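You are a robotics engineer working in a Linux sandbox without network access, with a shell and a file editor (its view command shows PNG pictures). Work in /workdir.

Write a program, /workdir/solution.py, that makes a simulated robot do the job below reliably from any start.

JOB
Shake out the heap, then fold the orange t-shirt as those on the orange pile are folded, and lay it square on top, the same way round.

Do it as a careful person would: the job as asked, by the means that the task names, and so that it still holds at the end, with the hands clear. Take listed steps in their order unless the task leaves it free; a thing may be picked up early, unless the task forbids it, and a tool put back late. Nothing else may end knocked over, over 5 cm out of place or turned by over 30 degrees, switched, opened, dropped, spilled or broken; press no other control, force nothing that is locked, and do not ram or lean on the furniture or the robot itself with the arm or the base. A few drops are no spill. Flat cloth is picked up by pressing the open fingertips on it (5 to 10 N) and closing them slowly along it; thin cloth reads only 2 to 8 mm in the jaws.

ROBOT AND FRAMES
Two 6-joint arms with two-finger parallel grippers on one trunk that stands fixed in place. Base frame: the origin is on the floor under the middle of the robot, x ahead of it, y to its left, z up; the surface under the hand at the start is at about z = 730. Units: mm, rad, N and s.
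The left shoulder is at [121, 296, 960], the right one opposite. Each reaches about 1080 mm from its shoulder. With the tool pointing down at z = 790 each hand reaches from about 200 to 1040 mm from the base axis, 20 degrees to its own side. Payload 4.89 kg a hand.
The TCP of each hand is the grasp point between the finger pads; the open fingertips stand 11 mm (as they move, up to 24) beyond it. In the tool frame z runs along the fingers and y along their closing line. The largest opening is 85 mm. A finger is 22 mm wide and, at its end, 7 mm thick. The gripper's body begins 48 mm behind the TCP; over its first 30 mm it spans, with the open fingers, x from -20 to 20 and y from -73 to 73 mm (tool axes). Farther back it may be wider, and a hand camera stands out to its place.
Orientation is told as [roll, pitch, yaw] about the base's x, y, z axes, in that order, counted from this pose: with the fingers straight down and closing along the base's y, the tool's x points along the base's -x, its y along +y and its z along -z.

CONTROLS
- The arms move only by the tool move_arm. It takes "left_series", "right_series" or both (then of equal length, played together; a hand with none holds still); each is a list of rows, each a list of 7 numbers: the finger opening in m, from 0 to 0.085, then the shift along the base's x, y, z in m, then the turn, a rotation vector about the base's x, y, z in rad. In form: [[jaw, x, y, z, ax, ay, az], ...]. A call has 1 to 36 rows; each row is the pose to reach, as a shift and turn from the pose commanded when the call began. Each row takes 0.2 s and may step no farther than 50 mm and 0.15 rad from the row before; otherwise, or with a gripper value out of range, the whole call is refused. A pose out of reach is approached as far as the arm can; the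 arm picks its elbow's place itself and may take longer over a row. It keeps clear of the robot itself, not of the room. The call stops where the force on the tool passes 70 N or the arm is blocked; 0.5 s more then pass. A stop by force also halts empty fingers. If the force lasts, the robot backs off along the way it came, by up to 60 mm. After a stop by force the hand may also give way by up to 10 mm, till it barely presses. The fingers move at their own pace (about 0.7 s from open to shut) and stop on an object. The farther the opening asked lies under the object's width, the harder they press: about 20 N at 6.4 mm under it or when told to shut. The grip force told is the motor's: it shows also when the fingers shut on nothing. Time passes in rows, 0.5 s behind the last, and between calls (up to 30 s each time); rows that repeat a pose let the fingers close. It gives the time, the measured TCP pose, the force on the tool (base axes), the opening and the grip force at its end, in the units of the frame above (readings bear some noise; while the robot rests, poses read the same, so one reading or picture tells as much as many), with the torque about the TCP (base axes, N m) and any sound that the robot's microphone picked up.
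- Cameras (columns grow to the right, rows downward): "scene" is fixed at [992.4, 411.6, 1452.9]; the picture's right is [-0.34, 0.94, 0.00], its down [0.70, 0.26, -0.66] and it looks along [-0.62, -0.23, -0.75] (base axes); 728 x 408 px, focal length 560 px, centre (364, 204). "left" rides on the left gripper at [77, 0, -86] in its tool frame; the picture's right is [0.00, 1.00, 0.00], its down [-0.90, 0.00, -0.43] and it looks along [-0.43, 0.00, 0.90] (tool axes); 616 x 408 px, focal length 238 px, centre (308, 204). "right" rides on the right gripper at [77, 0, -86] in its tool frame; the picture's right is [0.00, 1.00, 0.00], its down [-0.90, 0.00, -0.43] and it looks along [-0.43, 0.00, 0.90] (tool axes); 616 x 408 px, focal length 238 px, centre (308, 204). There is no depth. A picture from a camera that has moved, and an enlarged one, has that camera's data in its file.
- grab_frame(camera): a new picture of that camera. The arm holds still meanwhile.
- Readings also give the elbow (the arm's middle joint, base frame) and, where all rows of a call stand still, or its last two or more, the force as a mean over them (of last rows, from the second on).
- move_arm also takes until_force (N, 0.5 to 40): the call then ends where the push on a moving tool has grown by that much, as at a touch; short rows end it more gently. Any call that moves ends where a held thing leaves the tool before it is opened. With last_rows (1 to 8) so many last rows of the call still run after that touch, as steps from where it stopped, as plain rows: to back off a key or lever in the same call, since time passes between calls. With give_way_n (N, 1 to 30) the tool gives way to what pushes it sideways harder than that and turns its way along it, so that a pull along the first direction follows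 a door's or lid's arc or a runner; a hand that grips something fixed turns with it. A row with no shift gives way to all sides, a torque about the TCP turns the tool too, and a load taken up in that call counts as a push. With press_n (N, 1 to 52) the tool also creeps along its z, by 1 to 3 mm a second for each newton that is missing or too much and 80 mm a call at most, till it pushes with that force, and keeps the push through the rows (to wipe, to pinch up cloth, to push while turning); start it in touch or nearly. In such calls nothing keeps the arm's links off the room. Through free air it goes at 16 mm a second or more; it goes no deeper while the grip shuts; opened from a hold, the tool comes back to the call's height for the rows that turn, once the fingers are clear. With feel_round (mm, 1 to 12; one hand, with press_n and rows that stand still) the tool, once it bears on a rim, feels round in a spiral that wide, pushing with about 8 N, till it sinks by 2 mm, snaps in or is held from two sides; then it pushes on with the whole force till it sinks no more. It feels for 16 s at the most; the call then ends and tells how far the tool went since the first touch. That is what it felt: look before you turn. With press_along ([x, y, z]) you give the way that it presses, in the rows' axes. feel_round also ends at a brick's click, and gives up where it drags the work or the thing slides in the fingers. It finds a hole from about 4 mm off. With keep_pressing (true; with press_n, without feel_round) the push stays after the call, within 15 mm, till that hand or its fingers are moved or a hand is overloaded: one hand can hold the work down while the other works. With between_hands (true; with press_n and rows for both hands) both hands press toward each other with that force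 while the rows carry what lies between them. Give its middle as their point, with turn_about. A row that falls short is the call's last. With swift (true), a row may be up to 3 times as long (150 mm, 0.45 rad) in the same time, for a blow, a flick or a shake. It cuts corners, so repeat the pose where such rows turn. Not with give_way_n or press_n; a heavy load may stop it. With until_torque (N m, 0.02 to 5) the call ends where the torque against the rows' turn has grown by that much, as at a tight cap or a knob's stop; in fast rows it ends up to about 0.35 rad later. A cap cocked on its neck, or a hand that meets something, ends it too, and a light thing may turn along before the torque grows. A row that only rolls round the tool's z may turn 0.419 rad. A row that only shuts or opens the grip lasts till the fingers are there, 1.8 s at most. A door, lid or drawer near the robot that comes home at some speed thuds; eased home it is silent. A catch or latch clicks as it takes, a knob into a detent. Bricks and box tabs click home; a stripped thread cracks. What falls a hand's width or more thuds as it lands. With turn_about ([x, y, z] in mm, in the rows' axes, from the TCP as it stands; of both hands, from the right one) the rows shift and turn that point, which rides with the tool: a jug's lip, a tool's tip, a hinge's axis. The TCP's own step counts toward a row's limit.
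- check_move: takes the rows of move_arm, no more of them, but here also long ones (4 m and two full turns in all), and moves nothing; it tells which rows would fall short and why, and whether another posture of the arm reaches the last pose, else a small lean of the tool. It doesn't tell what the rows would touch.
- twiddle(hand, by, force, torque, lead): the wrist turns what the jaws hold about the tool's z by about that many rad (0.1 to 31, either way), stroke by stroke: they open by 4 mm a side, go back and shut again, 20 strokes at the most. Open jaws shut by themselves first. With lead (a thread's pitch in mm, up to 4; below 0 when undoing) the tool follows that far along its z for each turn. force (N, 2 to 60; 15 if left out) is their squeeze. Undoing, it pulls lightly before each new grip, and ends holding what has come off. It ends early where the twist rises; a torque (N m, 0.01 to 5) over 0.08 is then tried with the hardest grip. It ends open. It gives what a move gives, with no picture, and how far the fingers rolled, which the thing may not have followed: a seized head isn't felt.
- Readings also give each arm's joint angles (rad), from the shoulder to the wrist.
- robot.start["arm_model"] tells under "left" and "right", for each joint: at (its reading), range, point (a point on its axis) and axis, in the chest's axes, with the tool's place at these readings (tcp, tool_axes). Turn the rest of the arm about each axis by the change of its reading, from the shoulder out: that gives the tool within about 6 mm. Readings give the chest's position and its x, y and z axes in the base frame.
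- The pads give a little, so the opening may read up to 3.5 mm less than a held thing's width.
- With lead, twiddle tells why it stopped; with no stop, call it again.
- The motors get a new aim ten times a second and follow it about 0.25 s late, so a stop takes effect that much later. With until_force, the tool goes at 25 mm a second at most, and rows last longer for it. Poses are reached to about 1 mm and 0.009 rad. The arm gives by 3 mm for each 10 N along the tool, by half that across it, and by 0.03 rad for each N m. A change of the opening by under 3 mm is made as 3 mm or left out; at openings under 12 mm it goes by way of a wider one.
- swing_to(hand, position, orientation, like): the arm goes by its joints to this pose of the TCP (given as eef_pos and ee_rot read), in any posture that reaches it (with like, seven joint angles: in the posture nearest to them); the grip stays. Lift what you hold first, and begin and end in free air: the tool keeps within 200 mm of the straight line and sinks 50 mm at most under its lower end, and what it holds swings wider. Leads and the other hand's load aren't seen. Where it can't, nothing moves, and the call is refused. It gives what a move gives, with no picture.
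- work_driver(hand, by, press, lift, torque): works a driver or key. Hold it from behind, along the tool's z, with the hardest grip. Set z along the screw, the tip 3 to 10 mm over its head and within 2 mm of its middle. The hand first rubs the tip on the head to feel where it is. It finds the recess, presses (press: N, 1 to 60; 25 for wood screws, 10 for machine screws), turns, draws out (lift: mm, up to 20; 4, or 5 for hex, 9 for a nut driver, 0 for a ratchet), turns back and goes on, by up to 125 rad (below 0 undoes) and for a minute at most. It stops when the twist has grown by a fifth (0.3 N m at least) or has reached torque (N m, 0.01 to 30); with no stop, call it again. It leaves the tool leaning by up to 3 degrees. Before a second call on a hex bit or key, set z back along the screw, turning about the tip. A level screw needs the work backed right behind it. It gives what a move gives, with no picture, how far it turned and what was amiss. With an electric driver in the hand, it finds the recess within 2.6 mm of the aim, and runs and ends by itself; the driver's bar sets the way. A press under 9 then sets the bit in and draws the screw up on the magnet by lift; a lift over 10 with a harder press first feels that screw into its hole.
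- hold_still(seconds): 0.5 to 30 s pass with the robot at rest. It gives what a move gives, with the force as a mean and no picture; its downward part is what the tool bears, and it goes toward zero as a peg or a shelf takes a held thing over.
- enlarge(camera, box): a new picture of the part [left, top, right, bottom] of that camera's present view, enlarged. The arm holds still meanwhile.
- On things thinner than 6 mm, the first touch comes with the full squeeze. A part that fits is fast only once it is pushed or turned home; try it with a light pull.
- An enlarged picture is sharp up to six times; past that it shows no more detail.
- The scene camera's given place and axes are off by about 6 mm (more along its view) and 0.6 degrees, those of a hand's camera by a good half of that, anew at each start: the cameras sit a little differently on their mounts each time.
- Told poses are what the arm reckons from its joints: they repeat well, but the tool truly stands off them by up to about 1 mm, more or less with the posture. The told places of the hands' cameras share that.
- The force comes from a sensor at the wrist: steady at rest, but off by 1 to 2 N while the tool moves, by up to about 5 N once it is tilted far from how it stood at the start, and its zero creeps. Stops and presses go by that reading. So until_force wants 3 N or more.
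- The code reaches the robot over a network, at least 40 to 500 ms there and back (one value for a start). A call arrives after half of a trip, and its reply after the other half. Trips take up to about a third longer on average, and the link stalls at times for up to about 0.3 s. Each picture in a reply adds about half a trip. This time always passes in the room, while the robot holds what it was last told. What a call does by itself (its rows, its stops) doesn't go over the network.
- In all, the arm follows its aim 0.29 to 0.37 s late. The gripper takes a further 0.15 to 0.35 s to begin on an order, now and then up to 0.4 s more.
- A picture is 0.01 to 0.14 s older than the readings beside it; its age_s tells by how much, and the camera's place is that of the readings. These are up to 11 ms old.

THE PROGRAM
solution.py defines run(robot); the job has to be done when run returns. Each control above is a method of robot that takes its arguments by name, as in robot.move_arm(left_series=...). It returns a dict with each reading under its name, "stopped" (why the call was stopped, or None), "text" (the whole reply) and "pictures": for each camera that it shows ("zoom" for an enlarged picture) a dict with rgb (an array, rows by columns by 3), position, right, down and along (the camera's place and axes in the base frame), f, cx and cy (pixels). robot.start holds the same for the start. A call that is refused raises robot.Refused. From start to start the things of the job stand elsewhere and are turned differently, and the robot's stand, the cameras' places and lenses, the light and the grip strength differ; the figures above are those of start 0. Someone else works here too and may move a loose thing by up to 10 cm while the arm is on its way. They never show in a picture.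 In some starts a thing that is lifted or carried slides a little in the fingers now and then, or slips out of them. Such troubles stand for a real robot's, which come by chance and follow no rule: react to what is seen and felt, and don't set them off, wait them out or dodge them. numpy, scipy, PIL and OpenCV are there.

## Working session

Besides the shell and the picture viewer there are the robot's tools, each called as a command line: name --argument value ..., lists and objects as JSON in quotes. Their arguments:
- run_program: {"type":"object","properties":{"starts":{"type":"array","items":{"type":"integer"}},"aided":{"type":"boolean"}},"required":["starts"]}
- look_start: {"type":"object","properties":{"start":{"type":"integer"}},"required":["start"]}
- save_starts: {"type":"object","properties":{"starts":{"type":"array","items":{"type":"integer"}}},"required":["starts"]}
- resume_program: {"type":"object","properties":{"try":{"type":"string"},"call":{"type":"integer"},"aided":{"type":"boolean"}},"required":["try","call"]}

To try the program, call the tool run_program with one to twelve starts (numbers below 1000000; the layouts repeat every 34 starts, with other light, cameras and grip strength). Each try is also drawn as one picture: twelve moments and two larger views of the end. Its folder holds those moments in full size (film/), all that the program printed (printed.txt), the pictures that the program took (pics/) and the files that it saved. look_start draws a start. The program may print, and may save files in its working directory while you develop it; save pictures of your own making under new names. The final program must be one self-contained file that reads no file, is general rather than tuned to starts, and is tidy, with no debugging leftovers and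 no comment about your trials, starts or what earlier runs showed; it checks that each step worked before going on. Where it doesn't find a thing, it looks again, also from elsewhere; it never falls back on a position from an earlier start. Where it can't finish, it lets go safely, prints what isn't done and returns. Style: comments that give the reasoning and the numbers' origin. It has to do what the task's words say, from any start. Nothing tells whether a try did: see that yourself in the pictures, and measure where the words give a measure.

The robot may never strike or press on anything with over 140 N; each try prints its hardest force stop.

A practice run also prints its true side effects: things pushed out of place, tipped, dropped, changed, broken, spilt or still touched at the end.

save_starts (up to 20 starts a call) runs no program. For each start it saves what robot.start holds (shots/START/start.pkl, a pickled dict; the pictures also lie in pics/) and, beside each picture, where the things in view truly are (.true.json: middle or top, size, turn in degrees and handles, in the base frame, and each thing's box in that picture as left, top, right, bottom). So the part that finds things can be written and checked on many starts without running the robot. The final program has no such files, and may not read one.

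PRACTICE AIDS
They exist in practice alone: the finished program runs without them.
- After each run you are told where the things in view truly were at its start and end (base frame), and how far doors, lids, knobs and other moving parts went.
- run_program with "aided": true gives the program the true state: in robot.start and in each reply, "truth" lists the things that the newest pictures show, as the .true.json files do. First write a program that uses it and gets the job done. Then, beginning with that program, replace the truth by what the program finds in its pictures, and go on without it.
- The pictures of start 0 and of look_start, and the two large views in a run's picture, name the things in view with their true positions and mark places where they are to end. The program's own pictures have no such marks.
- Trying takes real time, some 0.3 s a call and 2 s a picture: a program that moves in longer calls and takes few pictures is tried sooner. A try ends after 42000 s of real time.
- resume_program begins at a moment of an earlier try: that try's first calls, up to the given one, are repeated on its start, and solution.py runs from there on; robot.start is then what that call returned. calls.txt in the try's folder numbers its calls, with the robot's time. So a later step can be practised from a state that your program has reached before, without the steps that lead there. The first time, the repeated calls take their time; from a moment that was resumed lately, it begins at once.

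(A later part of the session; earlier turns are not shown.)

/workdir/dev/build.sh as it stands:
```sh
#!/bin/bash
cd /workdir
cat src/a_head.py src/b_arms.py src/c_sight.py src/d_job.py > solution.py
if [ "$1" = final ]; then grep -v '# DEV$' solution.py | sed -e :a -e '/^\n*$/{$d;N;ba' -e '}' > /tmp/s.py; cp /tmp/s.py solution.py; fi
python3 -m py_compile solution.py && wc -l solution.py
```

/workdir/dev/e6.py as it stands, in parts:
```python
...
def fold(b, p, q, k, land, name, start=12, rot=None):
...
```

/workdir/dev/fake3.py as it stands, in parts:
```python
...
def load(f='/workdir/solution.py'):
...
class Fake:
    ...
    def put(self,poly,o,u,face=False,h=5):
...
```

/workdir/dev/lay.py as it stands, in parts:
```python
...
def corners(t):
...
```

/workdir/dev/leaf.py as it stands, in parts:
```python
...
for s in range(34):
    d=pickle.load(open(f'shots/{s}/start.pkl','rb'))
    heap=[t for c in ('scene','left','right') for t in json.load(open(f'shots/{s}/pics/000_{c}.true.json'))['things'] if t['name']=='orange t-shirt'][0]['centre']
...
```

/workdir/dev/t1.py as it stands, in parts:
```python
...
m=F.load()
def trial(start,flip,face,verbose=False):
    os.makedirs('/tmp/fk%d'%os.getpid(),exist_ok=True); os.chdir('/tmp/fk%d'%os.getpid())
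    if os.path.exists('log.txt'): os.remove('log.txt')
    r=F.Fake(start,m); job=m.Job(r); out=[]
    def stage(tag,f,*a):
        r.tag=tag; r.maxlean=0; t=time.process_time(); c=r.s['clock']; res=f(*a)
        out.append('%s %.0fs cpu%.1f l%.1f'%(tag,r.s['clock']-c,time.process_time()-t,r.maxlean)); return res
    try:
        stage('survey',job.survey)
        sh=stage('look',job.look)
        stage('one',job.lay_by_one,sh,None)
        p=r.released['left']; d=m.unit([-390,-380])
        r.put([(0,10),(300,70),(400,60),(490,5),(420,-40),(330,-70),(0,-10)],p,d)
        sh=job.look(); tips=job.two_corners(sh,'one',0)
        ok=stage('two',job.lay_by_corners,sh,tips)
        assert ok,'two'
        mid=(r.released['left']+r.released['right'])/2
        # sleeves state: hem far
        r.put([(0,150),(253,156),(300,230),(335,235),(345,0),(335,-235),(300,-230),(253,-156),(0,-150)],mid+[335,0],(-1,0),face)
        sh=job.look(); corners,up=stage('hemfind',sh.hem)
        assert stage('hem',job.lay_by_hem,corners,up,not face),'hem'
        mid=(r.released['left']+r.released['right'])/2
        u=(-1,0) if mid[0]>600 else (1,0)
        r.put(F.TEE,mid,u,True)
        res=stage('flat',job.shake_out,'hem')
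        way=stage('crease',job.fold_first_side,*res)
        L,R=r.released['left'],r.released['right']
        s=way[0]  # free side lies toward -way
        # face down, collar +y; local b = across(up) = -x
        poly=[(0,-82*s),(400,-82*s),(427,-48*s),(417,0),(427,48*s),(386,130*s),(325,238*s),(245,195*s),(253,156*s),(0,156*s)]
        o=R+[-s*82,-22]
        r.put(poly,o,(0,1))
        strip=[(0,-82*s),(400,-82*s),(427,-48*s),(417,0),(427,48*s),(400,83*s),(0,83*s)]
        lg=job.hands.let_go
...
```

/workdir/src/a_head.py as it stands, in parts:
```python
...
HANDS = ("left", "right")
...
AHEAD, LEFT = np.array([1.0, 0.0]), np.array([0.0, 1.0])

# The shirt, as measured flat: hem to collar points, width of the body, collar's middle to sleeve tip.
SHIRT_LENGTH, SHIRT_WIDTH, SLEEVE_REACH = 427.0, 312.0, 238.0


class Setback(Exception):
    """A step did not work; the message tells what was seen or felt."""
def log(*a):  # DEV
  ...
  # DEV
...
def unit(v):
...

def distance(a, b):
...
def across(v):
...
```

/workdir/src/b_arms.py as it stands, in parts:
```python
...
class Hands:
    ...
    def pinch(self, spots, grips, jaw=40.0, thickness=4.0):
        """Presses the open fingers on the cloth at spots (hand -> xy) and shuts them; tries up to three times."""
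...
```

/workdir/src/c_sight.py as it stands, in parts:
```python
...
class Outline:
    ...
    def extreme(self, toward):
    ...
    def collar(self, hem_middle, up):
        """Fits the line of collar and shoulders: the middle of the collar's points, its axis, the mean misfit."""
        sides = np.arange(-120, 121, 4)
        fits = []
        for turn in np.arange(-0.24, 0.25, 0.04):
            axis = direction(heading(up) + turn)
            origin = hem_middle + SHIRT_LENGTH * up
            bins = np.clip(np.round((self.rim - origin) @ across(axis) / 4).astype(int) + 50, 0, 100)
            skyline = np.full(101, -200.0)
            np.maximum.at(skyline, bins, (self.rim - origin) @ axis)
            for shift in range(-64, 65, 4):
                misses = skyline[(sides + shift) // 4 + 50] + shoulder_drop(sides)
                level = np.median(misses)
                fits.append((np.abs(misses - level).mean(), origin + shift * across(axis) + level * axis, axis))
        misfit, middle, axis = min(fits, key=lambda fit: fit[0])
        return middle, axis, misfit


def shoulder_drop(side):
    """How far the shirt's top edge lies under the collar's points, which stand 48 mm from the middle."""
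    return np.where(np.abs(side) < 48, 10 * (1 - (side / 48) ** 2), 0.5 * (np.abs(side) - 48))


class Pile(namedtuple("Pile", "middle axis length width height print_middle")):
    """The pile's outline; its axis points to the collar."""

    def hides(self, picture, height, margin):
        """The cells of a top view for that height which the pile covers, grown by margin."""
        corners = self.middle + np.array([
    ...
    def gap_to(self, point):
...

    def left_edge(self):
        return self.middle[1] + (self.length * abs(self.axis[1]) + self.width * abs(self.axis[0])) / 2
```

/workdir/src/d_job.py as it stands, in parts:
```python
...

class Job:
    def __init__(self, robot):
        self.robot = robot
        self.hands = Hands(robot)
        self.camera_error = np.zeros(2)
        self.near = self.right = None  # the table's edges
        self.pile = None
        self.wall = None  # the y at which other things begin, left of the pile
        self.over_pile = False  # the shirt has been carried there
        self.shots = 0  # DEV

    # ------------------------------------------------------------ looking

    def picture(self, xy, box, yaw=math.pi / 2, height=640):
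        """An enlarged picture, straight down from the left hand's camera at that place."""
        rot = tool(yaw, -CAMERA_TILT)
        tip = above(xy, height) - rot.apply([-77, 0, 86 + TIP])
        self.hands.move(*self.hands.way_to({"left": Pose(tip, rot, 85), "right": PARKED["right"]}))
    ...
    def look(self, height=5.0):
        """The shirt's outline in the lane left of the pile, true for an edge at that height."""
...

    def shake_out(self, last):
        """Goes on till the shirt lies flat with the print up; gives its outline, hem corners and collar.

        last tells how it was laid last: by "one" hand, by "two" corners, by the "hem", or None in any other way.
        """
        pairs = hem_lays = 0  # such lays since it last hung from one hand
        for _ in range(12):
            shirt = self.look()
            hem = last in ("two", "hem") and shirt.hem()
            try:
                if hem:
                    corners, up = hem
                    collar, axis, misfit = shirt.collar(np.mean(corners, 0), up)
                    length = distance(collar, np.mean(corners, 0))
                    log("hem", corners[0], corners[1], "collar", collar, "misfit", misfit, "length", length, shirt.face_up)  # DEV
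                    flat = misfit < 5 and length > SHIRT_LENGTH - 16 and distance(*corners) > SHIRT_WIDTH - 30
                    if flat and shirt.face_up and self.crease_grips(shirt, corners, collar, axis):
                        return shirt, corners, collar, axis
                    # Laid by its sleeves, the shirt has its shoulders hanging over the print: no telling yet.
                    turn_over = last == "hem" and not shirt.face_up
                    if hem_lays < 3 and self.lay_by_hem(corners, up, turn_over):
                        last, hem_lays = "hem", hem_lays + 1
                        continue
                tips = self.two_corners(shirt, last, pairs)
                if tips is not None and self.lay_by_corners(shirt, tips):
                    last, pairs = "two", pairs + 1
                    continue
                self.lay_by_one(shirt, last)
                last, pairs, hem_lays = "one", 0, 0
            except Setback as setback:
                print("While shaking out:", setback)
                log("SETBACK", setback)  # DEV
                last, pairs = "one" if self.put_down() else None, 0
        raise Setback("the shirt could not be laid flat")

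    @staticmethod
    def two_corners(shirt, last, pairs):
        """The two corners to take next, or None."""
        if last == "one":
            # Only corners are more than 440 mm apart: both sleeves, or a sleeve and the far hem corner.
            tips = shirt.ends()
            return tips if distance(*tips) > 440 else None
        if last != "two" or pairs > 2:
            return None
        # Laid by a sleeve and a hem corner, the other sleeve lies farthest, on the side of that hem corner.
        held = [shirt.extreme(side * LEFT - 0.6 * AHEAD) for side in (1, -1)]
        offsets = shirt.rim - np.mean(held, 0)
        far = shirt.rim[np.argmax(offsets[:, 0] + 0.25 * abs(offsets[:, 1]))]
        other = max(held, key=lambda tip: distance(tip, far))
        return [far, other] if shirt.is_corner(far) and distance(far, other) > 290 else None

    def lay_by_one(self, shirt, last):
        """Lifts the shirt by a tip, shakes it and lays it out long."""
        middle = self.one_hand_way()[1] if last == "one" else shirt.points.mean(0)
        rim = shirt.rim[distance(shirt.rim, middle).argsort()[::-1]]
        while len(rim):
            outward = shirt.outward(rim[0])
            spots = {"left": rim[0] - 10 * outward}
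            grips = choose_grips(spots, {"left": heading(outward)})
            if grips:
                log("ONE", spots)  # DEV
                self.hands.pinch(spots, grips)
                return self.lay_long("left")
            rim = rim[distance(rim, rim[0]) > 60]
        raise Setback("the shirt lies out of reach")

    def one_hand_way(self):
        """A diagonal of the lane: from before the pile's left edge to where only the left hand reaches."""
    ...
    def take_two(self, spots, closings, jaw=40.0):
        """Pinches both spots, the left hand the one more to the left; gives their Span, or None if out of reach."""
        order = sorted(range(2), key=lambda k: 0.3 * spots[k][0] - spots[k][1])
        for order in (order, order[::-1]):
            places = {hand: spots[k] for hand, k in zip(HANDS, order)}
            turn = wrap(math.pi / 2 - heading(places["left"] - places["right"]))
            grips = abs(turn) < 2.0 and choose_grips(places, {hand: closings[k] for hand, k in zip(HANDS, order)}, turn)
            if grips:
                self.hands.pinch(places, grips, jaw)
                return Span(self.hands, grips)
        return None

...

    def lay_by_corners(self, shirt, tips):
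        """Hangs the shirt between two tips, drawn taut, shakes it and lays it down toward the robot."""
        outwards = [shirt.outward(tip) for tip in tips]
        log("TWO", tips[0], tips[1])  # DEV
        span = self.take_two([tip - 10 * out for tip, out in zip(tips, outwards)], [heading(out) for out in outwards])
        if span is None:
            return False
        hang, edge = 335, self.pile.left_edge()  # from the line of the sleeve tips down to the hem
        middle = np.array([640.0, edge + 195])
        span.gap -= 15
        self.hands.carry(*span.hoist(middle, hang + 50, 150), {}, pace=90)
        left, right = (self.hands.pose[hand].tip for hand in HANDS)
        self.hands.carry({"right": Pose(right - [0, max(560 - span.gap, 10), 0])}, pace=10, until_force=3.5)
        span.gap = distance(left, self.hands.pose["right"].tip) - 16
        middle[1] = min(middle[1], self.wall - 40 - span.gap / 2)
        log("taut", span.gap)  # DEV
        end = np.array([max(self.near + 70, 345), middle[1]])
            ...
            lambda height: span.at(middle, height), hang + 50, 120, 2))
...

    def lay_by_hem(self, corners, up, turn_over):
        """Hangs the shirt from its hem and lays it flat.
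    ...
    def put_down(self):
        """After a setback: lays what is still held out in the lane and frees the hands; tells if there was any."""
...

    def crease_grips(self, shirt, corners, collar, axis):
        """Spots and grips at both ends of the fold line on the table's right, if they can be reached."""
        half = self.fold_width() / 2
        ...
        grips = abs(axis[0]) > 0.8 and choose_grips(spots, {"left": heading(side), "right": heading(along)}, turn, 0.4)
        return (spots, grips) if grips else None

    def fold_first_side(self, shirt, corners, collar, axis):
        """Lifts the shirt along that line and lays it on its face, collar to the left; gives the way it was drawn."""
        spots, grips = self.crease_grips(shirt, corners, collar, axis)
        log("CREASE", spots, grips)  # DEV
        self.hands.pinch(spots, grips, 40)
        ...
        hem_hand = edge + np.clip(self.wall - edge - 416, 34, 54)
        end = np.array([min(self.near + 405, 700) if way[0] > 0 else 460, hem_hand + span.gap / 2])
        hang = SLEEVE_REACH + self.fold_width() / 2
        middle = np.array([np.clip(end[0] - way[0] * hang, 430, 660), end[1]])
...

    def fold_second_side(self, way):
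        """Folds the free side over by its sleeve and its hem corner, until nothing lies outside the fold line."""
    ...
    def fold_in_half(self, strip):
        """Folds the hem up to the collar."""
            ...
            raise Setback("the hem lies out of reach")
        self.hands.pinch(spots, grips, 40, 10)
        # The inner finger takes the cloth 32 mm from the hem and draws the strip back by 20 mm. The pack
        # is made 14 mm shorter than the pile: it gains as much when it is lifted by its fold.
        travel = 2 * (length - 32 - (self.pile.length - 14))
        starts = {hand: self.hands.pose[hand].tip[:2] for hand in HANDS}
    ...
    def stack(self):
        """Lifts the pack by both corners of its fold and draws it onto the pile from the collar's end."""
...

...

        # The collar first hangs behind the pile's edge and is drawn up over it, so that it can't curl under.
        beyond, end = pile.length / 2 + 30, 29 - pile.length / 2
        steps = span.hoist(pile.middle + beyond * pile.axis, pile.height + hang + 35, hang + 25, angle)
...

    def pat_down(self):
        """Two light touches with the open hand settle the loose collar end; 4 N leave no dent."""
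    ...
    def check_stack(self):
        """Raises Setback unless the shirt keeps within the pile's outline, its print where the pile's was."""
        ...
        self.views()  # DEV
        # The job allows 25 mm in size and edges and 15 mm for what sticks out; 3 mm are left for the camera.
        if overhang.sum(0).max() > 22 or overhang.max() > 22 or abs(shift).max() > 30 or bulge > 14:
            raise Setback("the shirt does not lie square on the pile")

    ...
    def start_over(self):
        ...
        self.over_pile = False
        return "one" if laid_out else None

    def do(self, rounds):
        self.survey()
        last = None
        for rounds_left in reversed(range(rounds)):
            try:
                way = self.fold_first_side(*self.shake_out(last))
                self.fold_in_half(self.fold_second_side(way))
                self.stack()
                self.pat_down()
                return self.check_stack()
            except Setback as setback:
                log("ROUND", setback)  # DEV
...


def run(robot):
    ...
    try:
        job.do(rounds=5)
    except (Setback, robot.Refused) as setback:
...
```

```bash
cd /workdir; rm -rf src_020; cp -r src src_020; python3 - <<'EOF'
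def sub(path, old, new):
    s = open(path).read()
    assert s.count(old) == 1, (path, old, s.count(old))
    open(path, "w").write(s.replace(old, new))
d, c, a = "src/d_job.py", "src/c_sight.py", "src/a_head.py"
s = open(d).read()
i, j = s.index("    def shake_out(self, last):"), s.index("    @staticmethod\n    def two_corners")
s = s[:i] + '''    def shake_out(self, last):
        """Goes on till the shirt lies flat with the print up; gives the spots and grips for its first fold.

        last tells how it lies: in a "heap", "folded", or laid by "one" hand, by its "top", by "two" or by the "hem".
        """
        streak = 0  # lays by two hands since it last hung from one
        for _ in range(20):
            shirt = self.look()
            hem = last in ("two", "hem") and shirt.hem()
            flat = hem and shirt.laid_flat(*hem)
            try:
                crease = flat and shirt.face_up and self.find_crease(shirt, hem[0], *flat)
                if crease:
                    return crease
                if hem:
                    last = self.lay_with_hem_in_sight(shirt, *hem, last, flat, streak)
                else:
                    last = self.lay_in_search_of_hem(shirt, last, streak)
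            except Setback as setback:
                print("While shaking out:", setback)
                log("SETBACK", setback)  # DEV
                last = "one" if self.put_down() else "heap"
            streak = streak + 1 if last in ("two", "hem") else 0
        raise Setback("the shirt could not be laid flat")

    def lay_in_search_of_hem(self, shirt, last, streak):
        tips = self.two_corners(shirt, last, streak)
        if tips is not None and self.lay_by_corners(shirt, tips):
            return "two"
        if last == "folded":
            # Its collar lies to the left. At the other end, the folds would pass for the hem's corners.
            self.lay_by_one(shirt, self.pile.middle)
            return "top"
        self.lay_by_one(shirt, self.one_hand_way()[1] if last in ("one", "top") else shirt.points.mean(0))
        return "one"

    def lay_with_hem_in_sight(self, shirt, corners, up, last, flat, streak):
        if streak < 8:
            # Laid by its sleeves, the shirt has its shoulders hanging over the print: no telling which side is up.
            if (flat or last == "two") and self.lay_by_hem(corners, up, last == "hem" and not shirt.face_up):
                return "hem"
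            # The body is a tube. Pinched beside its seams, it stays rolled round till it hangs from its top again.
            sleeves = [shirt.extreme(side * across(up) + 0.4 * up) for side in (1, -1)]
            depth = (np.mean(sleeves, 0) - np.mean(corners, 0)) @ up
            if distance(*sleeves) > SHIRT_WIDTH + 20 and self.lay_by_corners(shirt, sleeves, depth + 10):
                return "two"
        self.lay_by_one(shirt, np.mean(corners, 0))
        return "top"

''' + s[j:]
open(d, "w").write(s)
sub(d, "def two_corners(shirt, last, pairs):", "def two_corners(shirt, last, streak):")
sub(d, 'if last != "two" or pairs > 2:', 'if last != "two" or streak > 2:')
sub(d, '''    def lay_by_one(self, shirt, last):
        """Lifts the shirt by a tip, shakes it and lays it out long."""
        middle = self.one_hand_way()[1] if last == "one" else shirt.points.mean(0)
        rim = shirt.rim[distance(shirt.rim, middle).argsort()[::-1]]
''', '''    def lay_by_one(self, shirt, point):
        """Lifts the shirt by the tip that lies farthest from point, shakes it and lays it out long."""
        rim = shirt.rim[distance(shirt.rim, point).argsort()[::-1]]
''')
sub(d, 'spots = {"left": rim[0] - 10 * outward}', 'spots = {"left": self.pile.beside(rim[0] - 10 * outward)}')
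sub(d, "places = {hand: spots[k] for hand, k in zip(HANDS, order)}", "places = {hand: self.pile.beside(spots[k]) for hand, k in zip(HANDS, order)}")
sub(d, "    def lay_by_corners(self, shirt, tips):", "    def lay_by_corners(self, shirt, tips, hang=0.0):")
sub(d, '''        hang, edge = 335, self.pile.left_edge()  # from the line of the sleeve tips down to the hem
        middle = np.array([640.0, edge + 195])
''', '''        hang = max(hang, 335)  # from the line of the sleeve tips down to the hem
        middle = np.array([640.0, self.pile.left_edge() + 225])
''')
sub(d, '''    def crease_grips(self, shirt, corners, collar, axis):
        """Spots and grips at both ends of the fold line on the table's right, if they can be reached."""''',
'''    def find_crease(self, shirt, corners, collar, axis):
        """Spots and grips at both ends of the fold line on the table's right, and the axis; None if out of reach."""''')
sub(d, "        return (spots, grips) if grips else None", "        return (spots, grips, axis) if grips else None")
sub(d, '''    def fold_first_side(self, shirt, corners, collar, axis):
        """Lifts the shirt along that line and lays it on its face, collar to the left; gives the way it was drawn."""
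        spots, grips = self.crease_grips(shirt, corners, collar, axis)
''', '''    def fold_first_side(self, spots, grips, axis):
        """Lifts the shirt along that line and lays it on its face, collar to the left; gives the way it was drawn."""
''')
sub(d, '''        end = np.array([min(self.near + 405, 700) if way[0] > 0 else 460, hem_hand + span.gap / 2])
''', '''        # Drawn away from the robot, it must start at x = 270 or more: nearer, the left elbow crowds the right wrist.
        end = np.array([np.clip(self.near + 405, 660, 700) if way[0] > 0 else 460, hem_hand + span.gap / 2])
''')
sub(d, '''        # is made 14 mm shorter than the pile: it gains as much when it is lifted by its fold.
        travel = 2 * (length - 32 - (self.pile.length - 14))''', '''        # is made 20 mm shorter than the pile: it gains as much as its fold rounds out and when it is lifted.
        travel = 2 * (length - 32 - (self.pile.length - 20))''')
sub(d, "29 - pile.length / 2", "32 - pile.length / 2")
sub(d, '''        # The job allows 25 mm in size and edges and 15 mm for what sticks out; 3 mm are left for the camera.
        if overhang.sum(0).max() > 22 or overhang.max() > 22 or abs(shift).max() > 30 or bulge > 14:
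''', '''        # The job allows 25 mm in size and edges and 15 mm for what sticks out. The pile's outline lacks 4 mm all
        # round (its lower edges), and the round fold of a new pack puts the print 12 mm nearer to the collar.
        if overhang.sum(0).max() > 27 or overhang.max() > 22 or abs(shift - (12, 0)).max() > 25 or bulge > 14:
''')
sub(d, '''        return "one" if laid_out else None
''', '''        return "one" if laid_out else "folded"
''')
sub(d, '''        last = None
        for rounds_left in reversed(range(rounds)):
            try:
                way = self.fold_first_side(*self.shake_out(last))
                self.fold_in_half(self.fold_second_side(way))
                self.stack()
                self.pat_down()
                return self.check_stack()
''', '''        last = "heap"
        for rounds_left in reversed(range(rounds)):
            try:
                crease = self.shake_out(last)
                if self.forced:  # DEV
                    return print("RECOVERED from", self.mode)  # DEV
                way = self.fold_first_side(*crease)
                strip = self.fold_second_side(way)
                self.force("strip")  # DEV
                self.fold_in_half(strip)
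                self.force("pack")  # DEV
                self.stack()
                self.pat_down()
                self.check_stack()
                self.force("stack")  # DEV
                return
''')
sub(d, '''        self.hands.pinch(spots, grips, 40, 10)
''', '''        self.hands.pinch(spots, grips, 40, 10)
        self.force("hem")  # DEV
''')
sub(d, '''        self.shots = 0  # DEV
''', '''        self.shots = 0  # DEV
        self.mode, self.forced = MODES.get(tuple(round(v) for v in robot.start["right_eef_pos"])), False  # DEV
  # DEV
    def force(self, mode):  # DEV
        if mode == self.mode:  # DEV
            self.forced = True  # DEV
            raise Setback("FORCED " + mode)  # DEV
''')
sub(d, '''

class Job:''', '''
MODES = {}  # DEV

class Job:''')
sub(d, "job.do(rounds=5)", "job.do(rounds=4)")

sub(c, '''        misfit, middle, axis = min(fits, key=lambda fit: fit[0])
        return middle, axis, misfit
''', '''        misfit, middle, axis = min(fits, key=lambda fit: fit[0])
        return middle, axis, misfit

    def laid_flat(self, corners, up):
        """The collar's middle and axis if the shirt has its full size and its print in the middle; else None."""
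        middle = np.mean(corners, 0)
        collar, axis, misfit = self.collar(middle, up)
        print_off = abs((self.print.mean(0) - middle) @ across(unit(collar - middle))) if self.face_up else 0
        # Drooping sleeves hide up to 8 % of the area, and pinched corners curl in by up to 12 mm each.
        whole = (self.area > 0.89 * SHIRT_AREA and distance(collar, middle) > SHIRT_LENGTH - 16
                 and distance(*corners) > SHIRT_WIDTH - 30)
        log("hem", corners[0], corners[1], "collar", collar, "misfit", misfit, "length", distance(collar, middle), self.face_up, "off", float(print_off), whole)  # DEV
        return (collar, axis) if whole and misfit < 5 and print_off < 15 else None
''')
sub(c, '''    def left_edge(self):''', '''    def beside(self, point):
        """point, moved to the left till open fingers there (up to 35 mm from it) stay off the pile."""
        while self.gap_to(point) < 42:
            point = point + 2 * LEFT
        return point

    def left_edge(self):''')
sub(a, '''# The shirt, as measured flat: hem to collar points, width of the body, collar's middle to sleeve tip.
SHIRT_LENGTH, SHIRT_WIDTH, SLEEVE_REACH = 427.0, 312.0, 238.0
''', '''# The shirt, as measured flat: hem to collar points, width of the body, its middle line to a sleeve's tip, area.
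SHIRT_LENGTH, SHIRT_WIDTH, SLEEVE_REACH, SHIRT_AREA = 427.0, 312.0, 238.0, 145000.0
''')
EOF
bash dev/build.sh; cat dev/lay.py | head -30
```

```text
1101 solution.py
import json,numpy as np,math
def things(s):
    th={}
    for c in ('scene','left','right'):
        for t in json.load(open(f'/workdir/shots/{s}/pics/000_{c}.true.json'))['things']: th[(t['name'],tuple(t['centre']))]=t
    return list(th.values())
def corners(t):
    a=math.radians(t['yaw']); u=np.array([math.cos(a),math.sin(a)]); v=np.array([-u[1],u[0]])
    return np.array([t['centre'][:2]+i*u*t['size'][0]/2+j*v*t['size'][1]/2 for i,j in((1,1),(1,-1),(-1,-1),(-1,1))])
if __name__=='__main__':
  for s in range(34):
    T=things(s); heap=[t for t in T if t['name']=='orange t-shirt'][0]
    x0=220+50*round((heap['centre'][0]-655)/50)
    P=np.vstack([corners(t) for t in T if t['name'].startswith('folded')])
    top=max([t for t in T if t['name'].startswith('folded')],key=lambda t:t['centre'][2])
    out='%2d x0 %d heap %s pile %s yaw %d near %d edge %d'%(s,x0,heap['centre'][:2],top['centre'][:2],top['yaw'],P[:,0].min()-x0,P[:,1].max())
    for t in T:
        if t['name'] in('caddy',) or 'tray' in t['name']:
            C=corners(t); k=C[:,1].argmin(); out+=' | %s ymin %d at x0+%d (lane %d)'%(t['name'][:6],C[k,1],C[k,0]-x0,C[k,1]-P[:,1].max())
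    print(out)
```

save_starts --starts '[239,242,244,249,250,255,257,258,260,263,266,271]'

```text
shots/239: start.pkl, pics/000_scene.true.json, pics/000_right.true.json, pics/000_left.true.json
shots/242: start.pkl, pics/000_scene.true.json, pics/000_right.true.json, pics/000_left.true.json
shots/244: start.pkl, pics/000_scene.true.json, pics/000_right.true.json, pics/000_left.true.json
shots/249: start.pkl, pics/000_scene.true.json, pics/000_right.true.json, pics/000_left.true.json
shots/250: start.pkl, pics/000_scene.true.json, pics/000_right.true.json, pics/000_left.true.json
shots/255: start.pkl, pics/000_scene.true.json, pics/000_right.true.json, pics/000_left.true.json
shots/257: start.pkl, pics/000_scene.true.json, pics/000_right.true.json, pics/000_left.true.json
shots/258: start.pkl, pics/000_scene.true.json, pics/000_right.true.json, pics/000_left.true.json
shots/260: start.pkl, pics/000_scene.true.json, pics/000_right.true.json, pics/000_left.true.json
shots/263: start.pkl, pics/000_scene.true.json, pics/000_right.true.json, pics/000_left.true.json
shots/266: start.pkl, pics/000_scene.true.json, pics/000_right.true.json, pics/000_left.true.json
shots/271: start.pkl, pics/000_scene.true.json, pics/000_right.true.json, pics/000_left.true.json
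```

```bash
cd /workdir; python3 - <<'EOF'
import pickle
modes=dict(zip([239,242,244,249,250,255,257,258,260,263,266,271],"stack hem stack strip hem stack pack hem strip stack strip pack".split()))
M={}
for s,k in modes.items():
    st=pickle.load(open(f'shots/{s}/start.pkl','rb')); key=tuple(round(v) for v in st['right_eef_pos']); print(s,key,k); assert key not in M; M[key]=k
p='src/d_job.py'; t=open(p).read(); open(p,'w').write(t.replace("MODES = {}  # DEV","MODES = %r  # DEV"%M))
EOF
python3 - <<'EOF'
p='/workdir/dev/t1.py'; t=open(p).read()
t=t.replace("stage('one',job.lay_by_one,sh,None)","stage('one',job.lay_by_one,sh,sh.points.mean(0))")
t=t.replace("""        res=stage('flat',job.shake_out,'hem')
""","""        sh=job.look(); hem=sh.hem()
        if face:
            got=stage('top',job.lay_with_hem_in_sight,sh,*hem,'hem',None,1); assert got=='two',got
            r.put(F.TEE,mid,u,True)
        else:
            stage('onetop',job.lay_with_hem_in_sight,sh,*hem,'hem',None,9)
            r.put(F.TEE,mid,u,True)
        res=stage('flat',job.shake_out,'hem')
""")
t=t.replace("r=F.Fake(start,m); job=m.Job(r); out=[]","r=F.Fake(start,m); job=m.Job(r); job.mode=None; out=[]")
open(p,'w').write(t)
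EOF
bash dev/build.sh; (for l in "0 1 2 3 4 5 6 7 8 9 10 11 12 13 14 15 16" "17 18 19 20 21 22 23 24 25 26 27 28 29 30 31 32 33"; do timeout 560 python3 dev/t1.py q $l > /tmp/t1_${l%% *}.txt 2>&1 & done; wait); cat /tmp/t1_0.txt /tmp/t1_17.txt | sed 's/ cpu[0-9.]*//g; s/survey[^|]*| look[^|]*|//' | cut -c1-260
```

```text
239 (468, 72, 1098) stack
242 (561, 14, 1049) hem
244 (561, 16, 994) stack
249 (470, 62, 1065) strip
250 (561, 5, 997) hem
255 (559, 32, 1030) stack
257 (558, 41, 1066) pack
258 (560, 10, 1067) hem
260 (467, 84, 1037) strip
263 (561, -4, 1044) stack
266 (467, 82, 1069) strip
271 (381, 69, 1079) pack
1101 solution.py
0 face True  one 13s l0.3| two 18s l0.5| hemfind 0s l0.0| hem 14s l0.5| top 18s l0.5| flat 2s l0.5| crease 14s l0.5| side 16s l0.4| half 10s l0.7| stack 22s l0.7| pat 9s l0.3| rel [-80.  11.] T 159
0 face False  one 13s l0.3| two 18s l0.5| hemfind 0s l0.0| hem 16s l1.0| onetop 13s l0.3| flat 2s l0.4| crease 14s l0.7| side 14s l0.5| half 10s l0.7| stack 22s l0.7| pat 9s l0.3| rel [-80.  11.] T 154
1 face True  one 12s l0.2| two 18s l0.5| hemfind 0s l0.0| hem 14s l0.5| top 18s l0.5| flat 2s l0.5| crease 14s l0.5| side 16s l0.5| half 10s l0.7| stack 21s l0.7| pat 9s l0.3| rel [-82.  -5.] T 157
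1 face False  one 12s l0.2| two 18s l0.5| hemfind 0s l0.0| hem 16s l1.1| onetop 14s l0.4| flat 3s l0.4| crease 14s l0.9| side 16s l0.5| half 10s l0.7| stack 21s l0.7| pat 9s l0.3| rel [-82.  -5.] T 155
2 face True  one 12s l0.2| two 18s l0.5| hemfind 0s l0.0| hem 14s l0.4| top 18s l0.5| flat 2s l0.5| crease 14s l0.5| side 16s l0.5| half 10s l0.7| stack 22s l0.7| pat 9s l0.3| rel [-82.  -7.] T 158
2 face False  one 12s l0.2| two 18s l0.5| hemfind 0s l0.0| hem 16s l1.1| onetop 14s l0.4| flat 3s l0.4| crease 14s l0.9| side 16s l0.5| half 10s l0.7| stack 22s l0.7| pat 9s l0.3| rel [-82.  -7.] T 156
3 face True  one 12s l0.2| two 18s l0.5| hemfind 0s l0.0| hem 14s l0.5| top 18s l0.5| flat 2s l0.5| crease 14s l0.5| side 16s l0.4| half 10s l0.7| stack 22s l0.7| pat 9s l0.3| rel [-80.   0.] T 157
3 face False  one 12s l0.2| two 18s l0.5| hemfind 0s l0.0| hem 16s l1.0| onetop 13s l0.3| flat 2s l0.4| crease 14s l0.7| side 16s l0.5| half 10s l0.7| stack 22s l0.7| pat 9s l0.3| rel [-80.   0.] T 154
4 face True  one 13s l0.3| two 18s l0.5| hemfind 0s l0.0| hem 14s l0.4| top 18s l0.5| flat 2s l0.5| crease 14s l0.5| side 15s l0.5| half 10s l0.7| stack 22s l0.8| pat 9s l0.6| rel [-74. -30.] T 158
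4 face False  one 13s l0.3| two 18s l0.5| hemfind 0s l0.0| hem 16s l1.2| onetop 14s l0.4| flat 3s l0.4| crease 14s l0.9| side 14s l0.5| half 10s l0.7| stack 22s l0.8| pat 9s l0.6| rel [-74. -30.] T 156
5 face True  one 13s l0.3| two 18s l0.5| hemfind 0s l0.0| hem 14s l0.4| top 18s l0.5| flat 2s l0.5| crease 14s l0.5| side 16s l0.5| half 10s l0.7| stack 21s l0.7| pat 9s l0.3| rel [-77.  21.] T 158
5 face False  one 13s l0.3| two 18s l0.5| hemfind 0s l0.0| hem 16s l1.0| onetop 14s l0.4| flat 3s l0.4| crease 14s l0.9| side 16s l0.5| half 10s l0.7| stack 21s l0.7| pat 9s l0.3| rel [-77.  21.] T 156
6 face True  one 13s l0.3| two 18s l0.5| hemfind 0s l0.0| hem 14s l0.4| top 18s l0.4| flat 2s l0.4| crease 14s l0.4| side 16s l0.4| half 10s l0.6| stack 21s l0.6| pat 9s l0.3| rel [-80.  14.] T 158
6 face False  one 13s l0.3| two 18s l0.5| hemfind 0s l0.0| hem 16s l0.9| onetop 14s l0.4| flat 3s l0.4| crease 14s l0.6| side 15s l0.5| half 10s l0.6| stack 21s l0.6| pat 9s l0.3| rel [-80.  14.] T 156
7 face True  one 12s l0.2| two 18s l0.5| hemfind 0s l0.0| hem 14s l0.5| top 18s l0.5| flat 2s l0.5| crease 14s l0.5| side 16s l0.4| half 10s l0.7| stack 22s l0.7| pat 9s l0.3| rel [-80.   0.] T 157
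7 face False  one 12s l0.2| two 18s l0.5| hemfind 0s l0.0| hem 16s l1.1| onetop 13s l0.3| flat 2s l0.4| crease 14s l0.7| side 14s l0.5| half 10s l0.7| stack 22s l0.7| pat 9s l0.3| rel [-80.  -0.] T 152
8 face True  one 13s l0.3| two 18s l0.5| hemfind 0s l0.0| hem 14s l0.4| top 18s l0.5| flat 2s l0.5| crease 14s l0.5| side 16s l0.4| half 10s l0.7| stack 22s l0.7| pat 9s l0.3| rel [-81.  -6.] T 158
8 face False  one 13s l0.3| two 18s l0.5| hemfind 0s l0.0| hem 16s l1.0| onetop 14s l0.4| flat 3s l0.4| crease 14s l0.8| side 16s l0.5| half 10s l0.7| stack 22s l0.7| pat 9s l0.3| rel [-81.  -6.] T 157
9 face True  one 12s l0.2| two 18s l0.5| hemfind 0s l0.0| hem 14s l0.4| top 18s l0.5| flat 2s l0.5| crease 14s l0.4| side 16s l0.4| half 10s l0.7| stack 22s l0.7| pat 9s l0.4| rel [-81. -13.] T 157
9 face False  one 12s l0.2| two 18s l0.5| hemfind 0s l0.0| hem 16s l1.0| onetop 14s l0.4| flat 3s l0.4| crease 14s l0.8| side 14s l0.5| half 10s l0.8| stack 22s l0.8| pat 9s l0.4| rel [-81. -13.] T 154
10 face True  one 13s l0.3| two 18s l0.5| hemfind 0s l0.0| hem 14s l0.4| top 18s l0.5| flat 2s l0.5| crease 14s l0.4| side 16s l0.4| half 10s l0.7| stack 21s l0.7| pat 9s l0.3| rel [-80.   6.] T 158
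10 face False  one 13s l0.3| two 18s l0.5| hemfind 0s l0.0| hem 16s l1.0| onetop 13s l0.3| flat 2s l0.4| crease 14s l0.9| side 16s l0.5| half 10s l0.7| stack 21s l0.7| pat 9s l0.3| rel [-80.   6.] T 155
11 face True  one 13s l0.3| two 19s l0.5| hemfind 0s l0.0| hem 14s l0.5| top 18s l0.5| flat 2s l0.5| crease 14s l0.5| side 16s l0.5| half 10s l0.7| stack 22s l0.8| pat 9s l0.6| rel [-75. -30.] T 160
11 face False  one 13s l0.3| two 19s l0.5| hemfind 0s l0.0| hem 16s l1.1| onetop 12s l0.2| flat 2s l0.4| crease 14s l0.9| side 16s l0.5| half 10s l0.7| stack 22s l0.7| pat 9s l0.4| rel [-75. -30.] T 156
12 face True  one 13s l0.3| two 18s l0.4| hemfind 0s l0.0| hem 14s l0.4| top 18s l0.5| flat 2s l0.5| crease 14s l0.4| side 16s l0.4| half 10s l0.7| stack 22s l0.7| pat 9s l0.6| rel [-77. -26.] T 159
12 face False  one 13s l0.3| two 18s l0.4| hemfind 0s l0.0| hem 16s l1.1| onetop 14s l0.4| flat 3s l0.4| crease 14s l0.8| side 14s l0.5| half 10s l0.7| stack 22s l0.7| pat 9s l0.6| rel [-77. -26.] T 155
13 face True  one 13s l0.3| two 18s l0.5| hemfind 0s l0.0| hem 14s l0.4| top 18s l0.5| flat 2s l0.5| crease 14s l0.4| side 16s l0.4| half 10s l0.7| stack 21s l0.7| pat 9s l0.3| rel [-79.  14.] T 158
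13 face False  one 13s l0.3| two 18s l0.5| hemfind 0s l0.0| hem 16s l1.1| onetop 14s l0.4| flat 3s l0.4| crease 14s l0.9| side 16s l0.5| half 10s l0.7| stack 21s l0.7| pat 9s l0.3| rel [-79.  14.] T 156
14 face True  one 12s l0.2| two 18s l0.5| hemfind 0s l0.0| hem 14s l0.5| top 18s l0.5| flat 2s l0.5| crease 14s l0.5| side 16s l0.5| half 10s l0.7| stack 21s l0.7| pat 9s l0.3| rel [-82.  -4.] T 157
14 face False  one 12s l0.2| two 18s l0.5| hemfind 0s l0.0| hem 16s l1.1| onetop 13s l0.3| flat 2s l0.4| crease 14s l0.8| side 16s l0.5| half 10s l0.7| stack 21s l0.7| pat 9s l0.3| rel [-82.  -4.] T 154
15 face True  one 13s l0.3| two 18s l0.5| hemfind 0s l0.0| hem 14s l0.5| top 18s l0.5| flat 2s l0.5| crease 14s l0.5| side 16s l0.5| half 10s l0.7| stack 22s l0.7| pat 9s l0.3| rel [-81.  -8.] T 159
15 face False  one 13s l0.3| two 18s l0.5| hemfind 0s l0.0| hem 16s l1.0| onetop 14s l0.4| flat 3s l0.4| crease 14s l0.9| side 16s l0.5| half 10s l0.7| stack 22s l0.7| pat 9s l0.3| rel [-81.  -8.] T 157
16 face True  one 13s l0.3| two 18s l0.5| hemfind 0s l0.0| hem 14s l0.5| top 18s l0.5| flat 2s l0.5| crease 14s l0.5| side 16s l0.4| half 10s l0.7| stack 22s l0.7| pat 9s l0.4| rel [-81. -10.] T 159
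16 face False  one 13s l0.3| two 18s l0.5| hemfind 0s l0.0| hem 16s l1.0| onetop 13s l0.3| flat 2s l0.4| crease 14s l0.8| side 16s l0.5| half 10s l0.7| stack 22s l0.7| pat 9s l0.4| rel [-81. -10.] T 155
17 face True  one 13s l0.3| two 18s l0.5| hemfind 0s l0.0| hem 14s l0.4| top 18s l0.5| flat 2s l0.5| crease 14s l0.4| side 16s l0.4| half 10s l0.7| stack 22s l0.7| pat 9s l0.6| rel [-77. -26.] T 159
17 face False  one 13s l0.3| two 18s l0.5| hemfind 0s l0.0| hem 16s l1.1| onetop 13s l0.3| flat 2s l0.4| crease 14s l0.9| side 16s l0.5| half 10s l0.7| stack 22s l0.7| pat 9s l0.6| rel [-77. -26.] T 156
18 face True  one 13s l0.3| two 18s l0.5| hemfind 0s l0.0| hem 14s l0.5| top 18s l0.5| flat 2s l0.5| crease 14s l0.5| side 16s l0.5| half 10s l0.7| stack 21s l0.7| pat 9s l0.3| rel [-81.  -4.] T 158
18 face False  one 13s l0.3| two 18s l0.5| hemfind 0s l0.0| hem 16s l1.1| onetop 14s l0.4| flat 3s l0.4| crease 14s l0.8| side 16s l0.5| half 10s l0.7| stack 21s l0.7| pat 9s l0.3| rel [-81.  -4.] T 156
19 face True  one 13s l0.3| two 18s l0.5| hemfind 0s l0.0| hem 14s l0.5| top 18s l0.5| flat 2s l0.5| crease 14s l0.4| side 16s l0.4| half 10s l0.7| stack 21s l0.7| pat 9s l0.3| rel [-73.  30.] T 159
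19 face False  one 13s l0.3| two 18s l0.5| hemfind 0s l0.0| hem 16s l1.2| onetop 14s l0.4| flat 3s l0.4| crease 14s l0.9| side 16s l0.5| half 10s l0.7| stack 21s l0.7| pat 9s l0.3| rel [-73.  30.] T 156
20 face True  one 12s l0.2| two 18s l0.5| hemfind 0s l0.0| hem 14s l0.4| top 18s l0.5| flat 2s l0.5| crease 14s l0.5| side 16s l0.5| half 10s l0.7| stack 21s l0.7| pat 9s l0.3| rel [-78.  20.] T 157
20 face False  one 12s l0.2| two 18s l0.5| hemfind 0s l0.0| hem 16s l1.0| onetop 14s l0.4| flat 3s l0.4| crease 14s l0.9| side 16s l0.5| half 10s l0.7| stack 21s l0.7| pat 9s l0.3| rel [-78.  20.] T 155
21 face True  one 13s l0.3| two 18s l0.5| hemfind 0s l0.0| hem 14s l0.4| top 18s l0.5| flat 2s l0.5| crease 14s l0.5| side 16s l0.4| half 10s l0.8| stack 21s l0.8| pat 9s l0.3| rel [-80.   6.] T 158
21 face False  one 13s l0.3| two 18s l0.5| hemfind 0s l0.0| hem 16s l1.0| onetop 14s l0.4| flat 3s l0.4| crease 14s l0.9| side 16s l0.5| half 10s l0.7| stack 21s l0.7| pat 9s l0.3| rel [-80.   6.] T 157
22 face True  one 13s l0.3| two 18s l0.5| hemfind 0s l0.0| hem 14s l0.4| top 18s l0.5| flat 2s l0.5| crease 14s l0.5| side 16s l0.5| half 10s l0.7| stack 21s l0.7| pat 9s l0.3| rel [-81.   6.] T 158
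22 face False  one 13s l0.3| two 18s l0.5| hemfind 0s l0.0| hem 16s l1.1| onetop 13s l0.3| flat 2s l0.4| crease 14s l0.9| side 16s l0.5| half 10s l0.8| stack 21s l0.8| pat 9s l0.3| rel [-81.   6.] T 155
23 face True  one 12s l0.2| two 18s l0.5| hemfind 0s l0.0| hem 14s l0.4| top 18s l0.5| flat 2s l0.5| crease 14s l0.5| side 16s l0.4| half 10s l0.7| stack 21s l0.7| pat 9s l0.3| rel [-80.   9.] T 157
23 face False  one 12s l0.2| two 18s l0.5| hemfind 0s l0.0| hem 16s l1.0| onetop 14s l0.4| flat 3s l0.4| crease 14s l0.8| side 16s l0.5| half 10s l0.7| stack 21s l0.7| pat 9s l0.3| rel [-80.   9.] T 155
24 face True  one 13s l0.3| two 18s l0.5| hemfind 0s l0.0| hem 14s l0.4| top 18s l0.5| flat 2s l0.5| crease 14s l0.4| side 16s l0.4| half 10s l0.7| stack 21s l0.7| pat 9s l0.3| rel [-80.   7.] T 159
24 face False  one 13s l0.3| two 18s l0.5| hemfind 0s l0.0| hem 16s l1.0| onetop 14s l0.4| flat 3s l0.4| crease 14s l0.8| side 16s l0.5| half 10s l0.7| stack 21s l0.7| pat 9s l0.3| rel [-80.   7.] T 157
25 face True  one 12s l0.2| two 18s l0.5| hemfind 0s l0.0| hem 14s l0.4| top 18s l0.5| flat 2s l0.5| crease 14s l0.4| side 16s l0.4| half 10s l0.6| stack 22s l0.7| pat 9s l0.3| rel [-77.  21.] T 158
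25 face False  one 12s l0.2| two 18s l0.5| hemfind 0s l0.0| hem 16s l0.9| onetop 12s l0.2| flat 2s l0.4| crease 14s l0.6| side 14s l0.5| half 10s l0.6| stack 22s l0.6| pat 9s l0.3| rel [-77.  21.] T 152
26 face True  one 12s l0.2| two 18s l0.5| hemfind 0s l0.0| hem 14s l0.4| top 18s l0.5| flat 2s l0.5| crease 14s l0.5| side 16s l0.5| half 10s l0.7| stack 22s l0.7| pat 9s l0.4| rel [-78. -23.] T 157
26 face False  one 12s l0.2| two 18s l0.5| hemfind 0s l0.0| hem 16s l1.0| onetop 14s l0.4| flat 3s l0.4| crease 14s l0.9| side 16s l0.5| half 10s l0.7| stack 22s l0.8| pat 9s l0.6| rel [-78. -23.] T 156
27 face True  one 13s l0.3| two 18s l0.5| hemfind 0s l0.0| hem 14s l0.4| top 18s l0.5| flat 2s l0.5| crease 14s l0.4| side 16s l0.4| half 10s l0.7| stack 22s l0.7| pat 9s l0.3| rel [-82.  -6.] T 158
27 face False  one 13s l0.3| two 18s l0.5| hemfind 0s l0.0| hem 16s l1.0| onetop 14s l0.4| flat 3s l0.4| crease 14s l0.8| side 16s l0.5| half 10s l0.7| stack 22s l0.7| pat 9s l0.3| rel [-82.  -6.] T 157
28 face True  one 13s l0.3| two 18s l0.5| hemfind 0s l0.0| hem 14s l0.5| top 18s l0.5| flat 2s l0.5| crease 14s l0.5| side 16s l0.5| half 10s l0.7| stack 22s l0.8| pat 9s l0.6| rel [-73. -31.] T 161
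28 face False  one 13s l0.3| two 18s l0.5| hemfind 0s l0.0| hem 16s l1.2| onetop 13s l0.3| flat 2s l0.4| crease 14s l0.9| side 16s l0.5| half 10s l0.7| stack 22s l0.8| pat 9s l0.6| rel [-73. -31.] T 157
29 face True  one 12s l0.2| two 18s l0.5| hemfind 0s l0.0| hem 14s l0.4| top 18s l0.5| flat 2s l0.5| crease 14s l0.5| side 16s l0.4| half 10s l0.7| stack 21s l0.7| pat 9s l0.3| rel [-80.  14.] T 157
29 face False  one 12s l0.2| two 18s l0.5| hemfind 0s l0.0| hem 16s l1.0| onetop 14s l0.4| flat 3s l0.4| crease 14s l0.9| side 16s l0.5| half 10s l0.7| stack 21s l0.7| pat 9s l0.3| rel [-80.  14.] T 155
30 face True  one 13s l0.3| two 18s l0.5| hemfind 0s l0.0| hem 14s l0.5| top 18s l0.5| flat 2s l0.5| crease 14s l0.5| side 16s l0.5| half 10s l0.7| stack 22s l0.7| pat 9s l0.4| rel [-80. -19.] T 159
30 face False  one 13s l0.3| two 18s l0.5| hemfind 0s l0.0| hem 16s l1.0| onetop 14s l0.4| flat 3s l0.4| crease 14s l0.9| side 16s l0.5| half 10s l0.7| stack 22s l0.7| pat 9s l0.4| rel [-80. -19.] T 157
31 face True  one 12s l0.2| two 18s l0.5| hemfind 0s l0.0| hem 14s l0.4| top 18s l0.5| flat 2s l0.5| crease 14s l0.5| side 16s l0.5| half 10s l0.7| stack 21s l0.7| pat 9s l0.3| rel [-76.  25.] T 157
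31 face False  one 12s l0.2| two 18s l0.5| hemfind 0s l0.0| hem 16s l1.1| onetop 14s l0.4| flat 3s l0.4| crease 14s l0.9| side 14s l0.5| half 10s l0.7| stack 21s l0.7| pat 9s l0.3| rel [-76.  25.] T 154
32 face True  one 13s l0.3| two 18s l0.4| hemfind 0s l0.0| hem 14s l0.4| top 18s l0.4| flat 2s l0.4| crease 14s l0.4| side 16s l0.4| half 10s l0.5| stack 21s l0.5| pat 9s l0.3| rel [-76.  22.] T 158
32 face False  one 13s l0.3| two 18s l0.4| hemfind 0s l0.0| hem 16s l0.8| onetop 14s l0.4| flat 3s l0.4| crease 14s l0.6| side 15s l0.5| half 10s l0.5| stack 21s l0.5| pat 9s l0.3| rel [-76.  22.] T 156
33 face True  one 13s l0.3| two 18s l0.5| hemfind 0s l0.0| hem 14s l0.5| top 18s l0.5| flat 2s l0.5| crease 14s l0.5| side 16s l0.5| half 10s l0.7| stack 21s l0.7| pat 9s l0.3| rel [-81.   3.] T 158
33 face False  one 13s l0.3| two 18s l0.5| hemfind 0s l0.0| hem 16s l1.0| onetop 14s l0.4| flat 3s l0.4| crease 14s l0.8| side 16s l0.5| half 10s l0.7| stack 21s l0.7| pat 9s l0.3| rel [-81.   3.] T 156
```

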